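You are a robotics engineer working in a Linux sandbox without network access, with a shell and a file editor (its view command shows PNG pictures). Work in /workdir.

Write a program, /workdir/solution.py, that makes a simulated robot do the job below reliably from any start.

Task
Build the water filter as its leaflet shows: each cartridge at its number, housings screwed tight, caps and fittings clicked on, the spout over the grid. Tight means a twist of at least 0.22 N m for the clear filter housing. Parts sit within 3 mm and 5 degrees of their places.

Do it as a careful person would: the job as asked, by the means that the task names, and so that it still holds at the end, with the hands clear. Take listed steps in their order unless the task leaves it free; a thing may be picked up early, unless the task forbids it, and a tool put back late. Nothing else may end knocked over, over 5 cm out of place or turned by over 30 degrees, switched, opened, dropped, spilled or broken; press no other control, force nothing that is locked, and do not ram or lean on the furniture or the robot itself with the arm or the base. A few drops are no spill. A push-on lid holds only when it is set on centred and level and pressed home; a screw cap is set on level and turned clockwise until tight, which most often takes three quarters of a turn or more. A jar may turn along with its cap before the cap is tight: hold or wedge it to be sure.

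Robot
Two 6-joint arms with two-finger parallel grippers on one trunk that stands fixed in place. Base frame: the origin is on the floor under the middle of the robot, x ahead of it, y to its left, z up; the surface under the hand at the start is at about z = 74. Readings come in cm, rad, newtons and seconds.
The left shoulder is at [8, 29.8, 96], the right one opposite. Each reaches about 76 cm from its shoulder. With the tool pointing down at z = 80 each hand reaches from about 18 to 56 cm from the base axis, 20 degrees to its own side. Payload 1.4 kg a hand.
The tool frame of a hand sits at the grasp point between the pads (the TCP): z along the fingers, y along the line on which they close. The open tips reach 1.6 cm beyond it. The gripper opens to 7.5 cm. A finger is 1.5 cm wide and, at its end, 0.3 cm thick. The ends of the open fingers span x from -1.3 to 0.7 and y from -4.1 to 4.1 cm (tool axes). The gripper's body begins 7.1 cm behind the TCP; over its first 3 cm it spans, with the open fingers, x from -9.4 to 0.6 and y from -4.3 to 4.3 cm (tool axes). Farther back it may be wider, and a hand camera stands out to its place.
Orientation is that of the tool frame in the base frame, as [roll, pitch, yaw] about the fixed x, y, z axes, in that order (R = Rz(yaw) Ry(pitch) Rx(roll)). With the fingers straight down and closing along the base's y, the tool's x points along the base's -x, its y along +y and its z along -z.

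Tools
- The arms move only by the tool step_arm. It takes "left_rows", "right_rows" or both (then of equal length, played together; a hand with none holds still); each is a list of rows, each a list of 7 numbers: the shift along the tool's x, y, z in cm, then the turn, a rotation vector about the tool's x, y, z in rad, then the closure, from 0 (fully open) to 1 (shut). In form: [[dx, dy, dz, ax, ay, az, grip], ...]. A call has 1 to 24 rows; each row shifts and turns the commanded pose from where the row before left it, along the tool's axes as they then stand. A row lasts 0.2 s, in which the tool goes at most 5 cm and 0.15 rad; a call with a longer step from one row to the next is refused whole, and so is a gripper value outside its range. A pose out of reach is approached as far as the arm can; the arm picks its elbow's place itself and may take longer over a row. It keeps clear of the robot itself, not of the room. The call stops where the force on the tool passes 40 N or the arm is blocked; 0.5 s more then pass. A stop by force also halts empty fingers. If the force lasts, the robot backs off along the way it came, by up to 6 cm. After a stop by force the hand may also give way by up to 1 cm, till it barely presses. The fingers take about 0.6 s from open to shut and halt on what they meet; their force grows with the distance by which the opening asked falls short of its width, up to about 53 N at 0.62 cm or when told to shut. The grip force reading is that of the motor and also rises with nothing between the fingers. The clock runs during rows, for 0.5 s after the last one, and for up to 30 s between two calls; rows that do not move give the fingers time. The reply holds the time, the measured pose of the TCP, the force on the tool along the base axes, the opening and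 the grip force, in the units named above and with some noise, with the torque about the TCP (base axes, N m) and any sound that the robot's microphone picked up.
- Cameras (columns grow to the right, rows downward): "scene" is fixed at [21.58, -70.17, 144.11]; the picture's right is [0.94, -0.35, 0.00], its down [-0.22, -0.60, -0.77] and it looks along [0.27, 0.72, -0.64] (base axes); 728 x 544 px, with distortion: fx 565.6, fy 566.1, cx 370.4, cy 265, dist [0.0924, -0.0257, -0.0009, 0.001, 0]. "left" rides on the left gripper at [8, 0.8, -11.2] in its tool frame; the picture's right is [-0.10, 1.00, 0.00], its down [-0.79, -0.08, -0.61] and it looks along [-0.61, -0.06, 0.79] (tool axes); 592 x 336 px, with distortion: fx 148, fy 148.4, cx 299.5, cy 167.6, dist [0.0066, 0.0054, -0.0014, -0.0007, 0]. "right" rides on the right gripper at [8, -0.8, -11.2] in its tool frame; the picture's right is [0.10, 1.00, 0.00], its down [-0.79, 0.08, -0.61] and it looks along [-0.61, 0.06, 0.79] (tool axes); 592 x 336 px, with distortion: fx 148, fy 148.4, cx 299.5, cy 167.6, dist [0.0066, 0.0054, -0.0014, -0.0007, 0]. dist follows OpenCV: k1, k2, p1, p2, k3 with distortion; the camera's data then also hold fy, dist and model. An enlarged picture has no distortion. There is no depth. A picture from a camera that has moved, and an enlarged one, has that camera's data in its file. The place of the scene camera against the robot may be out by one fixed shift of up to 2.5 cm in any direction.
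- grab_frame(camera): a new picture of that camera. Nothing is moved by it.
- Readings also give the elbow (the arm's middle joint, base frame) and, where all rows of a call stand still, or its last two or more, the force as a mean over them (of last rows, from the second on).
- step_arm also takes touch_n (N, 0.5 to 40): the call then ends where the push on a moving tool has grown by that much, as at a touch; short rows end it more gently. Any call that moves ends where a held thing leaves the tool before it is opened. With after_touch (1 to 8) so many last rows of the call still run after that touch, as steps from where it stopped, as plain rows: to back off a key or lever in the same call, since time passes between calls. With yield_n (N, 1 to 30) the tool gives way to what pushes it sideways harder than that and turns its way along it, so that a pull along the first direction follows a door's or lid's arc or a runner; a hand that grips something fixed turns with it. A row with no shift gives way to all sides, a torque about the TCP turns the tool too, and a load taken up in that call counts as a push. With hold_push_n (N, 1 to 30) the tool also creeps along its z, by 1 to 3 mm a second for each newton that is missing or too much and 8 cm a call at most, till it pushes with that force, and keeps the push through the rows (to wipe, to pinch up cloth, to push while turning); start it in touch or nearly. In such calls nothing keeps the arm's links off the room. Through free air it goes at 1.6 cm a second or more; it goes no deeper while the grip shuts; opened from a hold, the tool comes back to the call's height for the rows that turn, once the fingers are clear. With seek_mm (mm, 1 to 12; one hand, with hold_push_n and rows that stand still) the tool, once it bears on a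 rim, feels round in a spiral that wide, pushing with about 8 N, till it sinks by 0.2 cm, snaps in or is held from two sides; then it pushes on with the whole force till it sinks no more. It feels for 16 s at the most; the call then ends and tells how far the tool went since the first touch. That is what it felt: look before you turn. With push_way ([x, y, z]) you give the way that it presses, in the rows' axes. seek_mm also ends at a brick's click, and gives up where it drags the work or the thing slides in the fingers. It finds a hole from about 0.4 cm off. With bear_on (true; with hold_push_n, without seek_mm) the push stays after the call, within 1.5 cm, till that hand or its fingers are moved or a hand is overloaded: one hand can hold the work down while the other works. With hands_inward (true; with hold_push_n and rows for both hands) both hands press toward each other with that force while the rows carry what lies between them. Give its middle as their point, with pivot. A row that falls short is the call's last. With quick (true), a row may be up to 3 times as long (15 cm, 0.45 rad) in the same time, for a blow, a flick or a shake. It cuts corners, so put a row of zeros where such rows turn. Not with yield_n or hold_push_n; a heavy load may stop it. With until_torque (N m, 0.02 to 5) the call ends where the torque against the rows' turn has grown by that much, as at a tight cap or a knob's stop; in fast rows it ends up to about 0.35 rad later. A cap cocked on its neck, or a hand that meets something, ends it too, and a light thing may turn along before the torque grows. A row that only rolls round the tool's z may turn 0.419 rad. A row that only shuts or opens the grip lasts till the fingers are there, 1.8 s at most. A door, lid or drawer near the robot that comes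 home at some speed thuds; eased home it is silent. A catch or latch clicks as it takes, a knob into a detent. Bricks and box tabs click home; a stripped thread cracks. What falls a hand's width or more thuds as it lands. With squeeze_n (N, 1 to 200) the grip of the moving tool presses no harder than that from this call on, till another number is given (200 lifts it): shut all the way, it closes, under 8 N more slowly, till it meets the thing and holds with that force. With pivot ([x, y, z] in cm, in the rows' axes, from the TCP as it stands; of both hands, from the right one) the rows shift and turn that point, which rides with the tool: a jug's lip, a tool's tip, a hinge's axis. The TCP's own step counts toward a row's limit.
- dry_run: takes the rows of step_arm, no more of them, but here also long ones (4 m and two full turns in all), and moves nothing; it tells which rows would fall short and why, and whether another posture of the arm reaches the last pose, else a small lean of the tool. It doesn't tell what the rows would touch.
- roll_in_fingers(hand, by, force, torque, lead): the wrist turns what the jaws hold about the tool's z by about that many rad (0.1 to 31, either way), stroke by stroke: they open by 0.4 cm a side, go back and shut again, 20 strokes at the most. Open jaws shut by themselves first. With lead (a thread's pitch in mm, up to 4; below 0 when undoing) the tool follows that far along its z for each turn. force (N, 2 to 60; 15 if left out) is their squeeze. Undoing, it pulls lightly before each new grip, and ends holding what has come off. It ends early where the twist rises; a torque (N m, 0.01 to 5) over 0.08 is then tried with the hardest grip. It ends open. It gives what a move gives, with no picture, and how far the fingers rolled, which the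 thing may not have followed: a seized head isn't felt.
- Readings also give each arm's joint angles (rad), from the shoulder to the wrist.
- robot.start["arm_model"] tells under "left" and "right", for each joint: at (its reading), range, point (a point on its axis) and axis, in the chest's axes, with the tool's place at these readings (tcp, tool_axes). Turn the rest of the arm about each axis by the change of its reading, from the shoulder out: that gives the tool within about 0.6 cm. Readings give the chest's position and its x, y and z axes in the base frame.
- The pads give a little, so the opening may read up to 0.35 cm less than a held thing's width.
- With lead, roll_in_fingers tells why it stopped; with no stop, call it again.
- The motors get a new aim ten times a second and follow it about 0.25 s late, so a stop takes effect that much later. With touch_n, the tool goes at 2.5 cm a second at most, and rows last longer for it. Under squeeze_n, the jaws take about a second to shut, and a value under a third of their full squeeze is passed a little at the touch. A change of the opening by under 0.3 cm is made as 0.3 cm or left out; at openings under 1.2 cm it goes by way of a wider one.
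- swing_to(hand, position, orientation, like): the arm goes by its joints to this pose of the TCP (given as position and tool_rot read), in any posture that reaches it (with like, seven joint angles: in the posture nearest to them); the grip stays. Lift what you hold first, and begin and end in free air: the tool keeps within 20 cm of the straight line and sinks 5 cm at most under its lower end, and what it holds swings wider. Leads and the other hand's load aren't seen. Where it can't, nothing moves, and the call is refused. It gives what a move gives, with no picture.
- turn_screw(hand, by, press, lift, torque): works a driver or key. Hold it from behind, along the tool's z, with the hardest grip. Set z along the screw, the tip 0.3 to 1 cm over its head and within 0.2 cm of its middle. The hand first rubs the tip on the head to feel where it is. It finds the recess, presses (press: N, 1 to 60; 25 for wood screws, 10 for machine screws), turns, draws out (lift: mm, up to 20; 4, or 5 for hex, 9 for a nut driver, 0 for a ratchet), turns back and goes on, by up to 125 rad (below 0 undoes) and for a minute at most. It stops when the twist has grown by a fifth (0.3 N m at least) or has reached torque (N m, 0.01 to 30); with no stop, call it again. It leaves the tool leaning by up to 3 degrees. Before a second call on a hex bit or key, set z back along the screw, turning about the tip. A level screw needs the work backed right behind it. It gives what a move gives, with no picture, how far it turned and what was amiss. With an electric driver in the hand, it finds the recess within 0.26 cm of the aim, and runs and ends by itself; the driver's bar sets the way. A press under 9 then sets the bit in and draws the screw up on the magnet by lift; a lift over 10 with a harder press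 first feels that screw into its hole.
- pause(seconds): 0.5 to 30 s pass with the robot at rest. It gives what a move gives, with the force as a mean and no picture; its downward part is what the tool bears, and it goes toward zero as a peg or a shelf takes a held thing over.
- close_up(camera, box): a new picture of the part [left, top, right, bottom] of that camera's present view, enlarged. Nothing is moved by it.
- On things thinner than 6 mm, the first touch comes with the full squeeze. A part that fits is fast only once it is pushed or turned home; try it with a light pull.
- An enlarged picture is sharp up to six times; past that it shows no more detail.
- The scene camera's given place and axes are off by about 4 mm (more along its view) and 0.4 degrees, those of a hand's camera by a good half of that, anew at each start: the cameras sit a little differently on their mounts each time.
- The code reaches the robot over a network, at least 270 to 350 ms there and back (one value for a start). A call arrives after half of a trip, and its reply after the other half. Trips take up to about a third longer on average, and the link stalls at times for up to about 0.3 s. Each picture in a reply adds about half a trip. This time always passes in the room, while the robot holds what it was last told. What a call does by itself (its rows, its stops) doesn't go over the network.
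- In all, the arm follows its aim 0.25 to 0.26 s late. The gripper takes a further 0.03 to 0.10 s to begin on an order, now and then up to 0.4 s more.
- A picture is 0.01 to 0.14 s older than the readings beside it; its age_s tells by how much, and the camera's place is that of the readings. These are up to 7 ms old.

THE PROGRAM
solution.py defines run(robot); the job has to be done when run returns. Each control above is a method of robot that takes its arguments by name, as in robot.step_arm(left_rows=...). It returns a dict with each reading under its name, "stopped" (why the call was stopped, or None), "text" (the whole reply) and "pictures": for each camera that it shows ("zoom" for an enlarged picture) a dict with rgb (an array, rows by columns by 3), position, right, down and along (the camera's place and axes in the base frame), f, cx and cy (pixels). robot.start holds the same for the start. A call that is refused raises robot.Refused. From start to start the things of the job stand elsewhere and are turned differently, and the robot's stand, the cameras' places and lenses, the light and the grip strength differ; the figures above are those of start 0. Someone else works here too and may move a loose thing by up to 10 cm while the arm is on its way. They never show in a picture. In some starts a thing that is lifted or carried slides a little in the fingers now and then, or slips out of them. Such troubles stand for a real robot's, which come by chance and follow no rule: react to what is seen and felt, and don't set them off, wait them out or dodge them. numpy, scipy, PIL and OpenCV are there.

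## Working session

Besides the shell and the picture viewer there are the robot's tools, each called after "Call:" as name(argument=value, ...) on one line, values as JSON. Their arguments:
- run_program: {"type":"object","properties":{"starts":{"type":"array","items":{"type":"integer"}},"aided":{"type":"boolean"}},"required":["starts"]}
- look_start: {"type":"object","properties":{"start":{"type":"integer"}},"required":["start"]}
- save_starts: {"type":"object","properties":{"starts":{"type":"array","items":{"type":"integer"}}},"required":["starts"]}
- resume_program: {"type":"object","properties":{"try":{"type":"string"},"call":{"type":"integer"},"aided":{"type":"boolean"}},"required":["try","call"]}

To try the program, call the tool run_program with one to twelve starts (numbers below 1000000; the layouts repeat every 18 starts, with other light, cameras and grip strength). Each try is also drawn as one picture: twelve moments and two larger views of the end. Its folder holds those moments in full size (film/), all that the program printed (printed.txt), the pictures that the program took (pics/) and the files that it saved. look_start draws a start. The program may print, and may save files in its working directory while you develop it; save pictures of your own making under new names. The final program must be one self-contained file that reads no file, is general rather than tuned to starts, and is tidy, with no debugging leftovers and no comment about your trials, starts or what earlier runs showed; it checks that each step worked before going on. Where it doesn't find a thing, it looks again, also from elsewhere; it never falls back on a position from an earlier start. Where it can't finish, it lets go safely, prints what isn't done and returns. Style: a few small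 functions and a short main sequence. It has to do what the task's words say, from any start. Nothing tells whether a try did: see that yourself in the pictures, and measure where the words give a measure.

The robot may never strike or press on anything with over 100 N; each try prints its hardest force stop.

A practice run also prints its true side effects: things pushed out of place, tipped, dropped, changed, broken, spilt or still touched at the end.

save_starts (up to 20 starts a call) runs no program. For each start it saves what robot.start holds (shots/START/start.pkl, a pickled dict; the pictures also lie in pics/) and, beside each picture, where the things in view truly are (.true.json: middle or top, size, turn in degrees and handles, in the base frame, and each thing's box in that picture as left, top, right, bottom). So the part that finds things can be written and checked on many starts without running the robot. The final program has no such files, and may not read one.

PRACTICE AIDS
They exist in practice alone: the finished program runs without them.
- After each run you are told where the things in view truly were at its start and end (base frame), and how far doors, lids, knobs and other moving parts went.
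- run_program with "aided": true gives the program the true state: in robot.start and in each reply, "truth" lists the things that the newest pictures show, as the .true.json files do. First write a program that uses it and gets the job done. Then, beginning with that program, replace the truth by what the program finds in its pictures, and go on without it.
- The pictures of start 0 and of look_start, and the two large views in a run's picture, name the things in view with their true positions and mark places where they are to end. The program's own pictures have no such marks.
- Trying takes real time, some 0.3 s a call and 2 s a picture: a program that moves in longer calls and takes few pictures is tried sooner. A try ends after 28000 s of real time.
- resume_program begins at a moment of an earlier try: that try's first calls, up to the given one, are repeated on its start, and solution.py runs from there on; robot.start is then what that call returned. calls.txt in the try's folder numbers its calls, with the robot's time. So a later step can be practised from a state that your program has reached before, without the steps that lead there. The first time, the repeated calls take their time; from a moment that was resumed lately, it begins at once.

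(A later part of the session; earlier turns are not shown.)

```bash
cd /workdir; cat src/a_geometry.py src/b_shapes.py src/c_parts.py
```

```text
"""Builds the water filter of the leaflet with two arms. Lengths are in cm, poses are 4 x 4 matrices."""
from contextlib import suppress
from copy import copy
from functools import cache, cached_property
from itertools import islice

import cv2
import numpy as np
from numpy.linalg import inv, norm
from scipy import ndimage
from scipy.optimize import least_squares
from scipy.spatial import ConvexHull
from scipy.spatial.transform import Rotation

cv2.setNumThreads(1)
RANDOM = np.random.default_rng(0)
PI = np.pi
UP = np.array([0., 0., 1.])
TABLE = 74.0


class Setback(Exception):
    """A step did not work; it may be tried again."""


# ---------------------------------------------------------------- poses

def pose(shift=(0, 0, 0), turn=(0, 0, 0)):
    """The pose, or array of poses, with this shift and rotation vector."""
    shift, turn = np.broadcast_arrays(np.asarray(shift, float), np.asarray(turn, float))
    out = np.zeros(shift.shape[:-1] + (4, 4))
    out[..., :3, :3] = Rotation.from_rotvec(turn.reshape(-1, 3).copy()).as_matrix().reshape(shift.shape + (3,))
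    out[..., :3, 3] = shift
    out[..., 3, 3] = 1
    return out


def spin(axis, angle):
    return pose(turn=np.multiply.outer(angle, np.eye(3)['xyz'.index(axis)]))


def exp(twist):
    return pose(twist[..., :3], twist[..., 3:])


def log(frame):
    turn = Rotation.from_matrix(frame[..., :3, :3].reshape(-1, 3, 3)).as_rotvec()
    return np.concatenate([frame[..., :3, 3], turn.reshape(frame.shape[:-2] + (3,))], -1)


def apply(frame, points):
    return np.asarray(points, float) @ np.swapaxes(frame[..., :3, :3], -1, -2) + frame[..., None, :3, 3]


def unit(vectors):
    return vectors / (norm(vectors, axis=-1, keepdims=True) + 1e-12)


def circle(count):
    return np.arange(count) * 2 * PI / count


def raised(frames, height):
    return pose(np.multiply.outer(height, UP)) @ frames


def level(frame, height):
    """The frame set upright at this height."""
    return pose((*frame[:2, 3], height), (0, 0, np.arctan2(frame[1, 0], frame[0, 0])))


def doubt(frame, shift, turn):
    """Columns: the small motions of these sizes along and about the axes of frame, as twists."""
    axes, origin = frame[:3, :3], frame[:3, 3]
    twists = np.block([[axes, np.cross(origin, axes.T).T], [np.zeros((3, 3)), axes]])
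    return twists * np.r_[np.broadcast_to(shift, 3), np.broadcast_to(turn, 3)]


def climb(score, frames, spread, rounds=6, brood=60):
    """Improves each frame by ever smaller random motions; gives frames and scores, best first."""
    for level in range(rounds):
        twists = RANDOM.normal(size=(len(frames), brood, spread.shape[-1])) @ np.swapaxes(spread, -1, -2)
        twists[:, 0] = 0
        trials = frames[:, None] @ exp(twists * .7 ** level)
        scores = score(trials.reshape(-1, 4, 4)).reshape(len(frames), brood)
        frames = trials[np.arange(len(frames)), scores.argmax(1)]
    order = np.argsort(-scores.max(1))
    return frames[order], scores.max(1)[order]


# ---------------------------------------------------------------- kinematics

LOW = np.array([-2.58, -1.536, .30, -1.536, -1.536, -2.059])
HIGH = np.array([2.58, 2.059, 3.054, 1.536, 1.536, 2.059])


def links(side, joints):
    """Frames of the six links and of the tool; side is 1 for the left arm, -1 for the right."""
    q = np.moveaxis(np.asarray(joints, float), -1, 0)
    chain = [((6, 30 * side, 96), 'z', q[0]), ((2, 0, 0), 'y', q[1]), ((0, 0, 26.4), 'y', q[2] - PI / 2),
             ((24.5, 0, 6), 'y', q[3]), ((7.4, 0, 0), 'z', -q[4]), ((0, 0, 0), 'x', q[5]),
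             ((16.63, 0, -4.4), 'y', PI / 2)]
    frames = [np.eye(4)]
    for shift, axis, angle in chain:
        frames.append(frames[-1] @ pose(shift, np.multiply.outer(angle, np.eye(3)['xyz'.index(axis)])))
    return frames[1:]


def forward(side, joints):
    return links(side, joints)[-1]


def inverse(side, tool):
    """The joint angles for these tool poses; out of reach they lie beyond the joints' ranges."""
    x, y, z, place = (tool[..., :3, i] for i in range(4))
    wrist = place - 16.63 * z - 4.4 * x - (6, 30 * side, 96)
    yaw = np.arctan2(wrist[..., 1], wrist[..., 0])
    cos, sin = np.cos(yaw), np.sin(yaw)
    across = [v[..., 1] * cos - v[..., 0] * sin for v in (x, y, z)]
    pitch = np.arctan2(-z[..., 2], z[..., 0] * cos + z[..., 1] * sin)
    out = np.hypot(wrist[..., 0], wrist[..., 1]) - 2 - 7.4 * np.cos(pitch)
    up = wrist[..., 2] + 7.4 * np.sin(pitch)
    upper, fore = 26.4, np.hypot(24.5, 6)
    bend = np.arccos(np.clip((out ** 2 + up ** 2 - upper ** 2 - fore ** 2) / (2 * upper * fore), -1, 1))
    shoulder = np.arctan2(out, up) - np.arctan2(fore * np.sin(bend), upper + fore * np.cos(bend))
    elbow = bend + np.arctan2(6, 24.5)
    return np.stack([yaw, shoulder, elbow, pitch - shoulder - elbow + PI / 2,
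                     -np.arcsin(np.clip(across[2], -1, 1)), np.arctan2(across[0], across[1])], -1)


def sag(side, joints):
    """How far the joints give under the arm's weight."""
    frames = links(side, joints)
    masses = [(1, (0, 0, 13), 1.2), (2, (12, 0, 4), .9), (3, (4, 0, 0), .4), (5, (6, 0, 0), 1.)]
    give = np.zeros(6)
    for joint, axis, softness in ((1, (0, 1, 0), .0007), (2, (0, 1, 0), .0031), (3, (0, 1, 0), .0052),
                                  (4, (0, 0, -1), .017)):
        moment = sum(mass * (apply(frames[link], [at])[0] - frames[joint][:3, 3])
                     for link, at, mass in masses if link >= joint)
        give[joint] = softness * np.cross(moment, -.098 * UP) @ frames[joint][:3, :3] @ axis
    return give
# ---------------------------------------------------------------- shapes

def hull(points):
    """The face planes of a convex hull, and samples of its edges: point, direction and both normals."""
    body = ConvexHull(points)
    planes, samples = body.equations, []
    for face, neighbours in enumerate(body.neighbors):
        for corner, other in enumerate(neighbours):
            if face < other and planes[face, :3] @ planes[other, :3] < 1 - 1e-6:
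                a, b = points[np.delete(body.simplices[face], corner)]
                count = max(1, round(norm(b - a) / .25))
                samples += [(a + (b - a) * t, unit(b - a), planes[face, :3], planes[other, :3])
                            for t in (np.arange(count) + .5) / count]
    return np.unique(planes.round(5), axis=0), np.array(samples)


def scatter(points, count, gap):
    """Up to count of the points, evenly spread and at least gap apart."""
    chosen, far = [0], norm(points - points[0], axis=1)
    while len(chosen) < count and far.max() > gap:
        chosen.append(far.argmax())
        far = np.minimum(far, norm(points - points[chosen[-1]], axis=1))
    return points[chosen]


class Solid:
    """A convex piece of a shape, maybe with a convex hollow. With along, only edges that run that way show."""

    def __init__(self, colour, points, hollow=None, along=None):
        self.colour, self.points = colour, points
        self.planes, self.edges = hull(points)
        self.hollow = np.array([[0, 0, 1, 1e3]])
        if hollow is not None:
            walls, rims = hull(hollow)
            self.hollow = walls[norm(walls[:, None] - self.planes, axis=2).min(1) > 1e-3]
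            rims = rims[(rims[:, 2] * rims[:, 3]).sum(1) < .85]
            rims[:, 3] = -rims[:, 2]
            self.edges = np.vstack([self.edges, rims])
        if along is not None:
            self.edges = self.edges[abs(self.edges[:, 1] @ unit(np.asarray(along))) > .3]

    def moved(self, frame):
        solid = copy(self)
        solid.points, solid.edges = apply(frame, self.points), self.edges @ frame[:3, :3].T
        solid.edges[:, 0] += frame[:3, 3]
        solid.planes, solid.hollow = self.planes @ inv(frame), self.hollow @ inv(frame)
        return solid

    def holds(self, points, margin):
        depth = [(points @ planes[:, :3].T + planes[:, 3]).max(-1) for planes in (self.planes, self.hollow)]
        return (depth[0] < margin) & (depth[1] > -margin)


def lathe(*profile, at=(0, 0, 0), sides=36):
    """Points of the body of revolution with this profile of (radius, height)."""
    return np.array([(r * np.cos(a), r * np.sin(a), z) for r, z in profile for a in circle(sides)]) + at


def block(length, width, bottom, top, at=(0, 0, 0)):
    return np.array([(i * length / 2, j * width / 2, z) for i in (-1, 1) for j in (-1, 1) for z in (bottom, top)]) + at


def bent_tube(colour, centre, bend, radius, angles):
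    """Solids of a tube that runs round the z axis of the frame centre."""
    section = apply(pose((bend, 0, 0), (PI / 2, 0, 0)), lathe((radius, 0), sides=24))
    cuts = apply(centre @ spin('z', angles), section)
    solids = [Solid(colour, np.vstack(pair)) for pair in zip(cuts, cuts[1:])]
    for solid, a, b in zip(solids, cuts, cuts[1:]):
        solid.edges = solid.edges[abs(solid.edges[:, 1] @ unit(b.mean(0) - a.mean(0))) > .9]
    return solids


class Shape:
    """A rigid body made of solids: what it hides, its outline from a viewpoint and how far points are from it."""
    see_through = None

    def __init__(self, *solids):
        self.solids = solids
        self.edges = np.vstack([solid.edges for solid in solids])
        self.points = np.vstack([solid.points for solid in solids])
        self.low, self.high = self.points.min(0), self.points.max(0)
        self.middle = (self.low + self.high) / 2
        self.radius = norm(self.points - self.middle, axis=1).max()
        groups = [planes for s in solids if s.colour != self.see_through for planes in (s.planes, s.hollow)]
        self.planes = np.vstack(groups).astype(np.float32)
        self.firsts = np.cumsum([0] + [len(planes) for planes in groups[:-1]])

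    def hides(self, points, eye, margin):
        rays = eye - points
        reach = np.clip(((self.middle - points) * rays).sum(1) / (rays ** 2).sum(1), 0, 1)
        hidden = norm(points + reach[:, None] * rays - self.middle, axis=1) < self.radius + max(margin, 0)
        if hidden.any():
            grown = np.repeat(np.resize([margin, -margin], len(self.firsts)), np.diff([*self.firsts, len(self.planes)]))
            slope = self.planes[:, :3] @ rays[hidden].T.astype(np.float32) + np.float32(1e-9)
            cross = ((grown - self.planes[:, 3])[:, None] - self.planes[:, :3] @ points[hidden].T).astype(np.float32)
            cross /= np.where(slope == 0, 1, slope)
            enter = np.maximum(np.maximum.reduceat(np.where(slope < 0, cross, 0), self.firsts), 0)
            leave = np.minimum(np.minimum.reduceat(np.where(slope > 0, cross, 1), self.firsts), 1)
            through_hollow = (enter[1::2] <= enter[::2]) & (leave[1::2] >= leave[::2])
            hidden[hidden] = ((enter[::2] < leave[::2]) & ~through_hollow).any(0)
        return hidden

    def outline(self, eye, up):
        """Points and directions of the edges that show where nothing hides them; steel also mirrors the horizon."""
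        points, ways, *normals = self.edges.transpose(1, 0, 2)
        rays = unit(eye - points)
        facing, creased = (rays * normals).sum(2), np.prod(normals, 0).sum(1) < .6
        skyward = 2 * facing * (normals @ up) - rays @ up + .03
        mirroring = (self.solids[0].colour == 'steel') & (skyward.prod(0) < 0)
        shows = (facing.prod(0) < 0) | ((creased | mirroring) & (facing[0] > 0))
        return points[shows], ways[shows]

    @cached_property
    def grid(self):
        """Cell size, and for each cell the number of its solid (0 for none) and the distance to the shape."""
        cell = max(.1, (self.high - self.low).prod() ** (1 / 3) / 90)
        owner = np.zeros(np.rint((self.high - self.low) / cell).astype(int) + 1, np.uint8)
        for number, solid in enumerate(self.solids, 1):
            first, last = (np.rint((f(solid.points, 0) - self.low) / cell).astype(int) for f in (np.min, np.max))
            for layer in range(first[2], last[2] + 1):
                index = np.mgrid[first[0]:last[0] + 1, first[1]:last[1] + 1, layer:layer + 1].reshape(3, -1).T
                owner[tuple(index[solid.holds(self.low + index * cell, cell / 2)].T)] = number
        return cell, owner, (ndimage.distance_transform_edt(owner == 0) * cell).astype(np.float32)

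    def distance(self, points):
        cell, _, distances = self.grid
        inside = np.clip(points, self.low, self.high)
        index = np.rint((inside - self.low) / cell).astype(int)
        return np.hypot(distances[index[..., 0], index[..., 1], index[..., 2]], norm(points - inside, axis=-1))

    @cached_property
    def skin(self):
        """Points spread evenly over the shape's edges."""
        return scatter(self.edges[:, 0], 90, .5)


class Body:
    """A shape at a pose."""

    def __init__(self, shape, frame):
        self.shape, self.frame = shape, frame

    @property
    def middle(self):
        return apply(self.frame, [self.shape.middle])[0]

    def hides(self, points, eye, margin):
        local = apply(inv(self.frame), np.vstack([eye, points]))
        return self.shape.hides(local[1:], local[0], margin)
# ---------------------------------------------------------------- the things of the job

COLOURS = {  # tints and how much they vary
    'red': [(1.05, -.08, -.5), (.25, .13, .5)], 'orange': [(.7, -.38, -.3), (.15, .12, .4)],
    'blue': [(-.33, .53, -.35), (.2, .16, .5)], 'wood': [(.43, -.19, -.28), (.09, .07, .3)],
    'white': [(.155, .045, .25), (.06, .055, .33)], 'steel': [(.145, .08, .15), (.07, .06, .6)],
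    'grey': [(.12, .115, -.35), (.06, .055, .3)], 'black': [(.13, .09, -1.1), (.1, .08, .45)]}
BASE_HEIGHT = 3.3
NECKS = [(4.2, 8.8, 0), (4.2, 0, 0), (4.2, -8.8, 0)]
SPOUT_STUB, KNOB_STUB, ELBOW_STUB = (-4.4, 10.2, 0), (-4.4, -5.2, 0), (-4.4, -10.4, 0)
NECK_HEIGHT = 1.52
DISH_FRAME = (-4.4, 3, 0)
FINGER_SECTIONS = np.array([(1.45, -.52, .25), (.25, -1.35, .49), (-1.35, -2.87, .83), (-3.15, -4.94, 1.56),
                            (-5.2, -8.97, 2.42), (-6.6, -9.1, 2.3)])  # height, back edge and thickness
FINGERTIP = [(-.52, 0, 1.5), (.63, 0, 1.5)]


def base_shape():
    corner = lathe((.5, -2.8), (.6, -2.7), (.6, -.45), (.54, -.23), (.38, -.06), (.15, 0), sides=12)
    solids = [Solid('white', np.vstack([corner + (.2 + x, y, 0) for x in (-7.9, 7.9) for y in (-12.4, 12.4)])),
              Solid('white', block(6.24, 9.24, 0, .4, DISH_FRAME), block(5.74, 8.74, 0, .4, DISH_FRAME))]
    for at in NECKS:
        solids += [Solid('grey', *(lathe((radius, 0), (radius, NECK_HEIGHT), at=at) for radius in (2.38, 2.03))),
                   Solid('grey', lathe((.59, 0), (.59, 2.76), (.4, 3), at=at, sides=24))]
    for at in (SPOUT_STUB, KNOB_STUB, ELBOW_STUB):
        solids.append(Solid('grey', lathe((.58, 0), (.58, 1.16), (.44, 1.41), at=at, sides=24)))
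    return Shape(*solids)


def over_base(base, points):
    return (abs(apply(inv(base), points)[..., :2]) < (8.6, 13)).all(-1)


def finger_solids(side, opening=0.):
    cuts = [[(x, side * (opening / 2 + y), z) for x in (back, .63) for y in (0, thick)]
            for z, back, thick in FINGER_SECTIONS]
    return [Solid('black', np.vstack(pair), along=UP) for pair in zip(cuts, cuts[1:])]


BASE = base_shape()
FINGERS = {side: Shape(*finger_solids(side)) for side in (-1, 1)}
OPEN_JAWS = Shape(*finger_solids(-1, 7.5)[:4], *finger_solids(1, 7.5)[:4])
PALM = Shape(Solid('black', block(9.6, 9.4, -9.4, -6.6, (-4.1, 0, 0))))
TRUNK = Body(Shape(Solid('black', block(20, 88, 70, 85.7, (6.5, 0, 0))),
                   *(Solid('black', block(10, 11, 85, 103, (3.8, y, 0))) for y in (-30, 30))), pose())
LIMBS = {1: Shape(Solid('white', block(9, 9, -5, 31))), 2: Shape(Solid('white', block(34, 9, -4, 10, (12, 0, 0)))),
         3: Shape(Solid('black', block(14, 8, -4, 8, (4, 0, 0)))),
         6: Shape(Solid('black', block(7, 7, -17, -9, (-4.4, 0, 0))), Solid('black', block(12, 4, -14.5, -10.5, (5, 0, 0))))}


class Kind(Shape):
    """A kind of loose thing; its frame is at the middle of its foot, with z up as it is built in.

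    rests: how it may lie on the table; wobble: how far it may lean from that; fold: the turns about z that leave it
    the same; under: the colours of what lies on it.
    """
    see_through = 'clear'

    def __init__(self, name, solids, rests=(pose(),), wobble=.01, fold=24, under=()):
        super().__init__(*solids)
        self.name, self.colours, self.rests, self.wobble = name, [solids[0].colour, *under], np.array(rests), wobble
        self.twins = spin('z', circle(fold))

    @cached_property
    def probes(self):
        """Points in the solids of the thing's own colour, and points a little outside its shape."""
        points = RANDOM.uniform(self.low - 1.3, self.high + 1.3, (9000, 3))
        inside = np.any([solid.holds(points, .02) for solid in self.solids if solid.colour in self.colours], 0)
        return scatter(points[inside], 60, 0), scatter(points[abs(self.distance(points) - 1) < .3], 60, 0)

    def likeness(self, tints):
        return np.max([np.exp(-(((tints - middle) / spread) ** 2).sum(-1) / 2)
                       for middle, spread in np.float32([COLOURS[colour] for colour in self.colours])], 0)

    def resembles(self, colour):
        return colour in COLOURS and self.likeness(COLOURS[colour][0]) > .1

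    def apart(self, one, others):
        """How far poses of the thing are from one pose."""
        marks = [(0, 0, 0), (0, 0, self.high[2] + self.high[0]), (0, self.low[1] * (len(self.twins) < 3), 0)]
        return norm(apply(one @ self.twins[:2], marks) - apply(others, marks)[..., None, :, :], axis=-1).max(-1).min(-1)


def lying(height, middle, roll=0., slope=0.):
    """The pose of a thing on its side, with this point of its axis at this height."""
    return pose((0, 0, height)) @ spin('y', PI / 2 + slope) @ pose((0, 0, -middle), (0, 0, roll))


def cartridge(colour):
    return Kind(f'{colour} cartridge', [Solid(colour, lathe((1.9, 0), (1.9, 9.38), (1.7, 9.6))),
                                        Solid('grey', lathe((.67, 9.6), (.67, 10.08), (.55, 10.3), sides=24))],
                [pose(), lying(1.9, 4.7)])


RING = Kind('ring', [Solid('red', lathe((2.95, .1), (2.95, .39)), lathe((2.44, .1), (2.44, .39))),
                     Solid('red', lathe((2.95, .39), (2.85, .5)), lathe((2.44, .39), (2.54, .5)))],
            [pose((0, 0, z)) for z in (0, 1.8)], .12)
CARTRIDGES = [cartridge(colour) for colour in ('white', 'black', 'orange')]
CAP = Kind('cap', [Solid('blue', lathe((1.5, 0), (1.5, 1.17), (1.3, 1.38)))], [pose(), lying(1.5, .69)])
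KNOB = Kind('knob', [Solid('black', lathe((1.5, 0), (1.5, 2.05), (1.2, 2.4)))], [pose(), lying(1.5, 1.2)])
HOUSING = Kind('housing', [Solid('blue', lathe((2.88, 0), (2.88, 1.73)), lathe((2.47, 0), (2.47, 1.73))),
                           Solid('blue', lathe((2.88, 9.05), (2.88, 10.6)), lathe((2.6, 9.05), (2.6, 10.6))),
                           Solid('clear', lathe((2.8, .1), (2.8, 11), (2.04, 11.6)))], [pose(), lying(2.88, 5.8)])
DISH = Kind('dish', [Solid('grey', block(5.55, 8.5, 0, 1.58), block(5.11, 8.06, .24, 1.58))], fold=2)
GRID = Kind('grid', [*[Solid('steel', block(.26, 7.7, 0, 2.3, (x, 0, 0))) for x in (-2.22, 2.22)],
                     *[Solid('steel', block(4.7, .7, 2.15, 2.3, (0, 1.167 * y, 0))) for y in range(-3, 4)]], fold=2)
ELBOW = Kind('elbow', [Solid('grey', lathe((1.1, 0), (1.1, 2.66), (.79, 3.05)), lathe((.62, 0), (.62, 1.4))),
                       Solid('grey', apply(pose((0, 0, 2.12), (PI / 2, 0, 0)),
                                           lathe((.67, .8), (.67, 2.04), (.57, 2.34), sides=24)))],
             [pose(), lying(1.1, 1.5, .23), lying(1.1, 1.5, PI - .23)], .04, 1)
SPOUT = Kind('spout', [Solid('steel', lathe((1.69, 0), (1.69, 2.77), (.8, 3.55), sides=48), lathe((.6, 0), (.6, 1.4))),
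                       Solid('steel', lathe((.48, 3.55), (.48, 9), sides=24), along=UP),
                       *bent_tube('steel', pose((0, -3.53, 9), (0, PI / 2, 0)), 3.53, .48,
                                  np.linspace(PI / 2, 3 * PI / 2, 9))],
             [*[lying(z, 2.77, roll, slope) for z, slope in ((1.68, .13), (2.2, 0)) for roll in (0, PI)], pose(1.2 * UP)],
             .12, 1)
RING_RACK = Kind('ring rack', [Solid('wood', block(7.7, 23.8, 0, 1)), Solid('wood', block(2, 23.8, 1, 1.77))],
                 fold=2, under=['red'])
SPOUT_RACK = Kind('spout rack', [Solid('wood', block(6, 11.6, 0, 1.2)),
                                 Solid('wood', lathe((.55, 1.2), (.55, 2.6), at=(0, 2.1, 0), sides=12))], fold=1)
LEAFLET = Kind('leaflet', [Solid('white', apply(spin('y', .41), block(.3, 43, 0, 30)))], fold=1)
LEAFLET.probes = [apply(spin('y', .41), points) for points in (
    [(0, y, z) for y in np.linspace(-21, 21, 15) for z in (.5, 3, 6, 10)],
    [(0, y, z) for y in (-23, 23) for z in range(1, 11)] + [(-1.5, y, -.6) for y in range(-20, 21, 2)])]
```

```bash
cd /workdir; cat src/d_vision.py src/f_finding.py src/g_calibration.py
```

```text
# ---------------------------------------------------------------- fitting shapes to pictures

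EDGE_ERROR = 3  # pixels; large, since neighbouring points of an edge err alike


def raw_tints(rgb):
    """Per pixel: log of red and of blue over green, and log brightness."""
    level = np.log(cv2.GaussianBlur(rgb.astype(np.float32), (0, 0), .7) + 6)
    return np.dstack([level[..., 0] - level[..., 1], level[..., 2] - level[..., 1], level.mean(2)])


def table_tint(tints, guess=None):
    """The tint of the green table: the commonest one near the guess, or else near the greenest."""
    tints = tints[tints[..., 2] > 4.3]
    if guess is None:
        likely = tints[norm(tints[:, :2] - (-.16, -.1), axis=1) < .25]
        guess = np.median(likely[np.argsort(likely[:, :2].sum(1))[:len(likely) // 5]], axis=0)
    for width in (.06, .04, .03):
        near = norm(tints[:, :2] - guess[:2], axis=1) < width
        guess = np.median(tints[near], axis=0) if near.sum() > 2000 else guess
    return guess


class View:
    """A picture without distortion, the pose of its camera and the bodies that may be in the way."""

    def __init__(self, picture, camera, blockers=(), table=None):
        self.rgb, self.camera, self.blockers, self.table = picture['rgb'], camera, list(blockers), table
        self.focal, self.centre = picture['f'], np.array([picture['cx'], picture['cy']])
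        self.size = np.array(self.rgb.shape[1::-1])

    @cached_property
    def smooth(self):
        return cv2.GaussianBlur(np.sqrt(self.rgb + np.float32(15)), (0, 0), .8)

    @cached_property
    def tints(self):
        """The tints, with the table at (0, 0, 0)."""
        tints = raw_tints(self.rgb)
        return tints - table_tint(tints, self.table)

    def colouring(self, kind, known):
        """Two planes: how much each pixel has the kind's colour, and 0 where known bodies hide or resemble it."""
        free = np.zeros(self.rgb.shape[:2], np.uint8)
        free[1:-1, 1:-1] = 1
        for body in [*self.blockers, *known]:
            for solid in body.shape.solids:
                counts = body in self.blockers or np.ptp(solid.points[:, 2]) > 5 or kind.resembles(solid.colour)
                if counts and (apply(inv(self.camera) @ body.frame, solid.points)[:, 2] > .5).all():
                    cv2.fillConvexPoly(free, cv2.convexHull(self.pixels(body.frame, solid.points).astype(np.int32)), 0)
        free = cv2.erode(free, np.ones((3, 3))).astype(np.float32)
        return np.dstack([kind.likeness(self.tints) * free, free])

    def pixels(self, frames, points):
        seen = apply(inv(self.camera) @ frames, points)
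        return seen[..., :2] / np.maximum(seen[..., 2:], .1) * self.focal + self.centre

    def extent(self, shape, frame):
        """How large the shape shows, as far as it is in the picture."""
        at = self.pixels(frame, shape.skin)
        return at.std(0).mean() * ((at > 3) & (at < self.size - 4)).all(1).mean() ** 3

    def among(self, bodies):
        """The same view, with more bodies in the way."""
        view = copy(self)
        view.smooth, view.blockers = self.smooth, [*self.blockers, *bodies]
        return view

    def outline(self, shape, frame):
        """The edge points of the shape that the picture should show, and their normals in the picture."""
        eye = self.camera[:3, 3]
        points, ways = shape.outline(apply(inv(frame), [eye])[0], frame[2, :3])
        at = self.pixels(frame, points)
        shown = ((at > 3) & (at < self.size - 4)).all(1)
        for body, margin in [(Body(shape, frame), -.03), *((body, .07) for body in self.blockers)]:
            shown[shown] = ~body.hides(apply(frame, points[shown]), eye, margin)
        ways = unit(self.pixels(frame, points + .01 * ways) - at)
        return points[shown], (ways[:, ::-1] * (1, -1))[shown]

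    def grain(self, blur):
        """At each pixel, how strongly edges nearby run one way, as a vector of twice their normal's angle."""
        image = cv2.GaussianBlur(self.smooth, (0, 0), 1)
        gx, gy = (cv2.Sobel(image, -1, *order, scale=1 / 8) for order in ((1, 0), (0, 1)))
        xx, yy, xy = (gx * gx).sum(2), (gy * gy).sum(2), (gx * gy).sum(2)
        return cv2.GaussianBlur(np.dstack([xx - yy, 2 * xy]) / (xx + yy + .06)[..., None], (0, 0), blur)

    def edges_near(self, at, normals, reach):
        """For each pixel the offset along its normal to the likeliest edge within reach, and a weight."""
        steps = np.arange(-reach - 1, reach + 2)
        lines = at[:, None] + normals[:, None] * steps[:, None]
        profile = sum(sample(self.smooth, lines + (normals[:, ::-1] * (side, -side))[:, None]) for side in (-2, 0, 2))
        slope = norm(profile[:, 2:] - profile[:, :-2], axis=2) / 3
        left, mid, right = slope[:, :-2], slope[:, 1:-1], slope[:, 2:]
        peaks = mid * ((mid >= left) & (mid > right))
        best = np.arange(len(at)), (np.sqrt(peaks) * np.exp(-(steps[2:-2] / reach) ** 2)).argmax(1)
        shift = (left - right)[best] / np.minimum(2 * (left - 2 * mid + right)[best], -1e-6)
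        return steps[2:-2][best[1]] + np.clip(shift, -1, 1), np.clip(peaks[best] / .4 - .5, 0, 1)


def sample(image, at):
    at = at.astype(np.float32)
    return cv2.remap(image, at[..., 0], at[..., 1], cv2.INTER_LINEAR, borderMode=cv2.BORDER_REPLICATE)


class Fit:
    """A pose refined on the edges in pictures. support: the share of the outline found; certainty: its information."""

    def __init__(self, views, shape, frame, guess, spread, reaches=(7, 5, 4, 3)):
        self.frame, self.support, self.found = frame, 0, 0
        self.certainty = prior = inv(spread @ spread.T)
        for reach in reaches:
            sights = [(view, *view.outline(shape, self.frame)) for view in views]
            sights = [self.match(*sight, reach) for sight in sights if len(sight[1]) >= 12]
            if not sights:
                return
            weights = np.concatenate([sight[-1] for sight in sights])
            for _ in range(4):
                misses, slopes = map(np.concatenate, zip(*(self.misses(*sight[:-1]) for sight in sights)))
                weighted = slopes.T * weights / (EDGE_ERROR * (1 + (3 * misses / reach) ** 2)) ** 2
                self.certainty = weighted @ slopes + prior
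                pull = weighted @ misses - prior @ log(inv(guess) @ self.frame)
                self.frame = self.frame @ exp(np.linalg.solve(self.certainty, pull))
        self.found = (weights * np.exp(-(misses / 1.5) ** 2)).sum()
        self.support = self.found / len(misses)

    def match(self, view, points, normals, reach):
        at = view.pixels(self.frame, points)
        offsets, weights = view.edges_near(at, normals, reach)
        return view, points, normals, at + normals * offsets[:, None], weights

    def misses(self, view, points, normals, edges):
        """How far each point is from its edge, and how it moves toward it with a twist of the frame."""
        relative = inv(view.camera) @ self.frame
        seen = apply(relative, points)
        pull = np.c_[normals, -(normals * seen[:, :2]).sum(1) / seen[:, 2]] * view.focal / seen[:, 2:]
        pull = pull @ relative[:3, :3]
        return ((edges - view.pixels(self.frame, points)) * normals).sum(1), np.c_[pull, np.cross(points, pull)]


def locate(views, shape, guess, spread):
    """The best fit of the shape near the guess; spread holds the twists by which the guess may be out."""
    fits = [Fit(views, shape, guess, guess, spread)]
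    frames, marks = guess @ exp(RANDOM.normal(size=(1500, spread.shape[1])) @ spread.T), []
    for view in views:
        points, normals = view.outline(shape, guess)
        if len(points) >= 12:
            some = RANDOM.permutation(len(points))[:150]
            nx, ny = normals[some].T
            blur = view.pixels(frames, points[some]).std(0).mean()
            marks.append((view, points[some], np.c_[nx * nx - ny * ny, 2 * nx * ny], blur))
    if marks:
        for coarseness, keep, size in ((1 / 7, 10, .4), (0, 6, .15)):
            grains = [view.grain(max(2, blur * coarseness)) for view, _, _, blur in marks]

            def score(trials):
                return sum((sample(grain, view.pixels(trials, points)) * doubled).sum((1, 2))
                           for grain, (view, points, doubled, _) in zip(grains, marks))

            frames, _ = climb(score, frames[np.argsort(-score(frames))[:keep]], spread * size, rounds=4)
        fits += [Fit(views, shape, frame, guess, spread) for frame in frames[:3]]
    return max(fits, key=lambda fit: fit.found * fit.support)
# ---------------------------------------------------------------- finding things

CONVINCING = .23  # the merit of a fit that needs no second search


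def resting(kind, frame, shift, turn):
    """The twists by which a thing that rests on something may be off this pose."""
    upright = inv(frame) @ pose(apply(frame, [kind.middle])[0])
    return doubt(upright, (shift, shift, .1 + 4 * kind.wobble), (kind.wobble, kind.wobble, turn))


def guesses(kind, colourings, base, low, high):
    """Poses in which the kind's colour, as all views see it, fills its shape and fades round it."""
    cell = max(.25, (np.prod(high - low) / 3e5) ** (1 / 3))
    grid = np.stack(np.meshgrid(*(np.arange(a, b, cell) for a, b in zip(low, high)), indexing='ij'), -1)
    total = sum(sample(colouring, view.pixels(np.eye(4), grid.reshape(len(grid), -1, 3)))
                for view, colouring in colourings.items())
    volume = (total[..., 0] / (total[..., 1] + .5)).reshape(grid.shape[:3])

    def score(frames):
        inside, around = (ndimage.map_coordinates(volume, (apply(frames, points) - low).T / cell, order=1)
                          for points in kind.probes)
        return inside.mean(0) - 2 * (around ** 2.5).mean(0)

    stride = max(1, int(kind.radius / 6 / cell))
    heat = ndimage.uniform_filter(volume.max(2), int(1.5 * kind.radius / cell))[::stride, ::stride]
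    places = grid[::stride, ::stride, 0].reshape(-1, 3)[np.argsort(-heat, None)[:1200]]
    places[:, 2] = TABLE + BASE_HEIGHT * over_base(base, places)
    found = []
    for rest in kind.rests:
        turns = [0] if len(kind.twins) > 2 and abs(rest[2, 2]) > .9 else circle(24)
        frames = (pose(places)[:, None] @ spin('z', turns) @ rest).reshape(-1, 4, 4)
        frames = distinct(kind, frames[np.argsort(-score(frames))[:300]], kind.radius / 3, 14)
        found += zip(*climb(score, frames, np.array([resting(kind, f, cell * stride, .1) for f in frames]), 4, 30))
    return distinct(kind, [frame for frame, _ in sorted(found, key=lambda pair: -pair[1])], .5, 30)


def distinct(kind, frames, gap, count):
    """The first of these poses that are at least gap apart."""
    frames, chosen = np.array(frames), []
    while len(frames) and len(chosen) < count:
        chosen.append(frames[0])
        frames = frames[kind.apart(frames[0], frames) > gap]
    return np.array(chosen)


def overlap(kind, frame, colourings):
    """How much more of its colour there is within the thing's silhouette at this pose than round it, up to 1."""
    body, within, around = Body(kind, frame), np.array([0., 5.]), np.array([0., 5.])
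    points = apply(frame, np.random.default_rng(0).uniform(kind.low - 1.2, kind.high + 1.2, (500, 3)))
    for view in best_views(kind, frame, colourings):
        eye = view.camera[:3, 3]
        inside, near = (body.hides(2 * points - eye, eye, margin) for margin in (0, 1))
        values = sample(colourings[view], view.pixels(np.eye(4), points[None]))[0]
        within += inside @ values + (0, .1 * inside.sum())
        around += (near & ~inside) @ values
    within, around = within[0] / within[1], around[0] / around[1]
    return max(within - around, 0) / (within + .25)


def best_views(kind, frame, views):
    return sorted(views, key=lambda view: -view.extent(kind, frame))[:4]


def find(kind, views, known, middle, reach):
    """The best fit of a thing of this kind within reach of a point of the table, apart from the known bodies.

    The first of those is the base.
    """
    height = min(apply(kind.rests, kind.points)[..., 2].max() + BASE_HEIGHT, 13)
    colourings = {view: view.colouring(kind, known) for view in views}

    def fitted(frame):
        chosen = [view.among(known) for view in best_views(kind, frame, views)]
        spread = resting(kind, frame, .3 + kind.radius / 25, .1)
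        each = [locate(some, kind, frame, spread) for some in ([chosen] if len(views) > 2 else zip(chosen))]
        fit = max(each, key=lambda fit: fit.found * fit.support)
        fit.support, fit.overlap = np.mean([fit.support for fit in each]), overlap(kind, fit.frame, colourings)
        free = gaps(apply(fit.frame, kind.skin)[:, None], 0, known, TABLE - 1) > 0
        fit.merit = fit.support * fit.overlap * free.mean()
        return fit

    fits = []
    while len(fits) < 10 and not any(fit.merit > CONVINCING for fit in fits):
        frames = guesses(kind, colourings, known[0].frame, np.r_[middle - reach, TABLE - 1],
                         np.r_[middle + reach, TABLE + height + 1.5])
        frames = sorted(frames, key=lambda frame: -overlap(kind, frame, colourings))
        upright = [frame for frame in frames if frame[2, 2] > .9]
        fits += map(fitted, distinct(kind, frames[:4] + upright[:1] + frames[4:], .8, 5))
        best = max(fits, key=lambda fit: fit.merit).frame
        pivot = pose(Body(kind, best).middle)
        fits.append(fitted(pivot @ spin('z', PI) @ inv(pivot) @ best))
    return max(fits, key=lambda fit: fit.merit)


def find_all(kinds, views, base, ghosts):
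    """A pose for each of these things; doubtful ones are looked for again once the others are known."""
    bodies, merits = {}, {}
    for index, kind in [*enumerate(kinds)] * 2:
        if merits.get(index, 0) < CONVINCING:
            bodies.pop(index, None)
            known = [base, *bodies.values(), *(ghost for ghost in ghosts if ghost.shape is kind)]
            fit = find(kind, views, known, base.frame[:2, 3] + (1, 3), np.array((27, 47)))
            bodies[index], merits[index] = Body(kind, fit.frame), fit.merit
            say('  stock', kind.name, bodies[index].middle.round(), 'up', fit.frame[2, 2], fit.support, fit.overlap)  # dev
    return [bodies[index].frame for index in range(len(kinds))]
# ---------------------------------------------------------------- calibration

def find_base(camera, box, base, reach, blockers=()):
    """The pose in which a roughly calibrated camera sees the base, within reach of where it is thought; or None."""
    view = camera.picture(box)
    tint = view.tints
    white = (norm(tint[..., :2] - (.16, .1), axis=2) < .08) & (tint[..., 2] > -.1)
    white = cv2.GaussianBlur(white.astype(np.float32), (0, 0), 3)
    inner = np.array([(x, y, 0) for x in np.linspace(-7.5, 7.5, 6) for y in np.linspace(-12, 12, 8)])
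    outer = np.array([(x, y, 0) for x in np.linspace(-12, 12, 7) for y in np.linspace(-16, 16, 9)
                      if abs(x) > 11 or abs(y) > 15])

    def score(frames):
        return sample(white, view.pixels(frames, inner)).mean(1) - sample(white, view.pixels(frames, outer)).mean(1)

    shifts = pose([(x, y, 0) for x in range(-reach, reach + 1, 2) for y in range(-reach, reach + 1, 2)])
    frames = (base.frame @ shifts[:, None] @ spin('z', np.linspace(-.6, .6, 7))).reshape(-1, 4, 4)
    frames, _ = climb(score, frames[np.argsort(-score(frames))[:40:5]], doubt(np.eye(4), (1, 1, 0), (0, 0, .1)))
    for frame in (frames[0], base.frame, *frames[1:4]):
        spread = np.hstack([doubt(inv(frame) @ camera.camera, 1, 4.5 / camera.lens['f']), doubt(np.eye(4), 1, .04)])
        close = camera.zoom(apply(frame, base.shape.points), 3, blockers)
        fit = locate([close], base.shape, frame, spread)
        fit = locate([close], base.shape, fit.frame, spread / 3)
        trace('find base', fit, [close], base.shape, frame)  # dev
        if fit.support > .5 and fit.found > 200:
            return fit.frame
    return None


def sight_base(arm, base, shift, turn):
    """What one picture of the base tells about the arm: its angles, the base from the camera, and a weight."""
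    view = arm.zoom(apply(base, BASE.points), 1 + 2 * shift)
    wrist = inv(base) @ arm.tool @ pose((-4, 0, -15))
    spread = doubt(wrist, shift, turn)
    fit = locate([view], BASE, base, spread)
    fit = fit if fit.support > .6 else locate([view], BASE, fit.frame, spread / 2)
    if fit.support < .55 or fit.found < 200:
        return None
    play = doubt(wrist, .08, .004)
    return arm, arm.bent, inv(arm.camera) @ fit.frame, inv(np.linalg.cholesky(inv(fit.certainty) + play @ play.T))


def adjust(arms, mounts, sights, base):
    """Sets the joint offsets, shoulder shift and camera mount that bring all sights to one base; gives that."""
    likely = np.r_[9, 9, 1, np.tile([.02, .02, .02, .05, .04, .04, .4, .3, .3, .05, .05, .1, .004, .004, .004], 2)]

    def misses(values):
        frame = pose((*values[:2], 0)) @ base @ spin('z', values[2])
        out = [values / likely]
        for arm, own in zip(arms, values[3:].reshape(2, -1)):
            arm.offsets, arm.shift, arm.mount = own[:6], own[6:9], mounts[arm] @ exp(own[9:])
            mine = [sight[1:] for sight in sights if sight[0] is arm]
            if mine:
                angles, seen, weights = map(np.array, zip(*mine))
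                error = log(inv(frame) @ arm.place(angles + arm.offsets) @ arm.mount @ seen)
                out.append((weights @ error[..., None]).ravel())
        return np.concatenate(out)

    values = least_squares(misses, np.zeros(len(likely)), x_scale=likely, loss='soft_l1', f_scale=3).x
    misses(values)
    return pose((*values[:2], 0)) @ base @ spin('z', values[2])


def calibrate(arms):
    """Finds the base, and calibrates both arms by looking at it from several postures; gives the base's pose."""
    base, sights, mounts = None, [], {arm: arm.mount for arm in arms}
    for arm in arms:
        arm.grip(FULL_OPENING)
        arm.follow([arm.solve(arm.over(arm.joints[0] * arm.side, 26, 103, .15))])
    for arm in arms:
        arm.follow([arm.solve(arm.parked)])
    for arm in arms:
        for x, y in [(46, 3) if base is None else base[:2, 3], (38, 10), (38, -8), (56, -8), (56, 10)]:
            arm.follow([arm.solve(arm.overlook(x, y))])
            mount = arm.find_fingers()
            arm.mount = mounts[arm] = mounts[arm] if mount is None else mount
            seen = find_base(arm, [130, 0, 470, 193], Body(BASE, pose((48, 0, TABLE + BASE_HEIGHT))), 22)
            if seen is not None:
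                break
        else:
            raise Setback('the base is not found')
        sights.append(sight_base(arm, seen, .2, .01))
        base = adjust(arms, mounts, [s for s in sights if s], level(seen, TABLE + BASE_HEIGHT) if base is None else base)
        for joints in calibration_postures(arm, base):
            arm.follow([joints])
            sights.append(sight_base(arm, base, .5, .025))
            base = adjust(arms, mounts, [s for s in sights if s], base)
        arm.follow([arm.solve(arm.parked)])
    say('sights', [s is not None for s in sights].count(True), base[:2, 3], log(base)[5])  # dev
    return base


def calibration_postures(arm, base):
    """Varied postures above all parts, in which the base lies in the free part of the picture."""
    count = 4000
    tools = np.array([arm.over(*values) for values in RANDOM.uniform((-1.1, 26, 96, 0, 0), (0, 52, 102, .8, 0), (400, 5))])
    tools = (tools[:, None] @ exp(RANDOM.uniform(-1, 1, (400, count // 400, 6)) * (0, 0, 0, .5, 0, 1.4))).reshape(-1, 4, 4)
    joints = arm.solve(tools)
    at = View(arm.lens, np.eye(4)).pixels(inv(tools @ arm.mount) @ base, [(0, 0, 0)])[:, 0]
    behind = apply(inv(base), tools[:, :3, 3])[:, 0] > 0
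    joints = joints[(arm.room(joints) > .1) & (abs(at - (300, 95)) < (70, 30)).all(1) & ~behind]
    chosen = [arm.joints]
    while len(chosen) < 6 and len(joints):
        chosen.append(joints[norm(joints[:, None] - chosen, axis=2).min(1).argmax()])
    return sorted(chosen[1:], key=lambda angles: angles[5])
```

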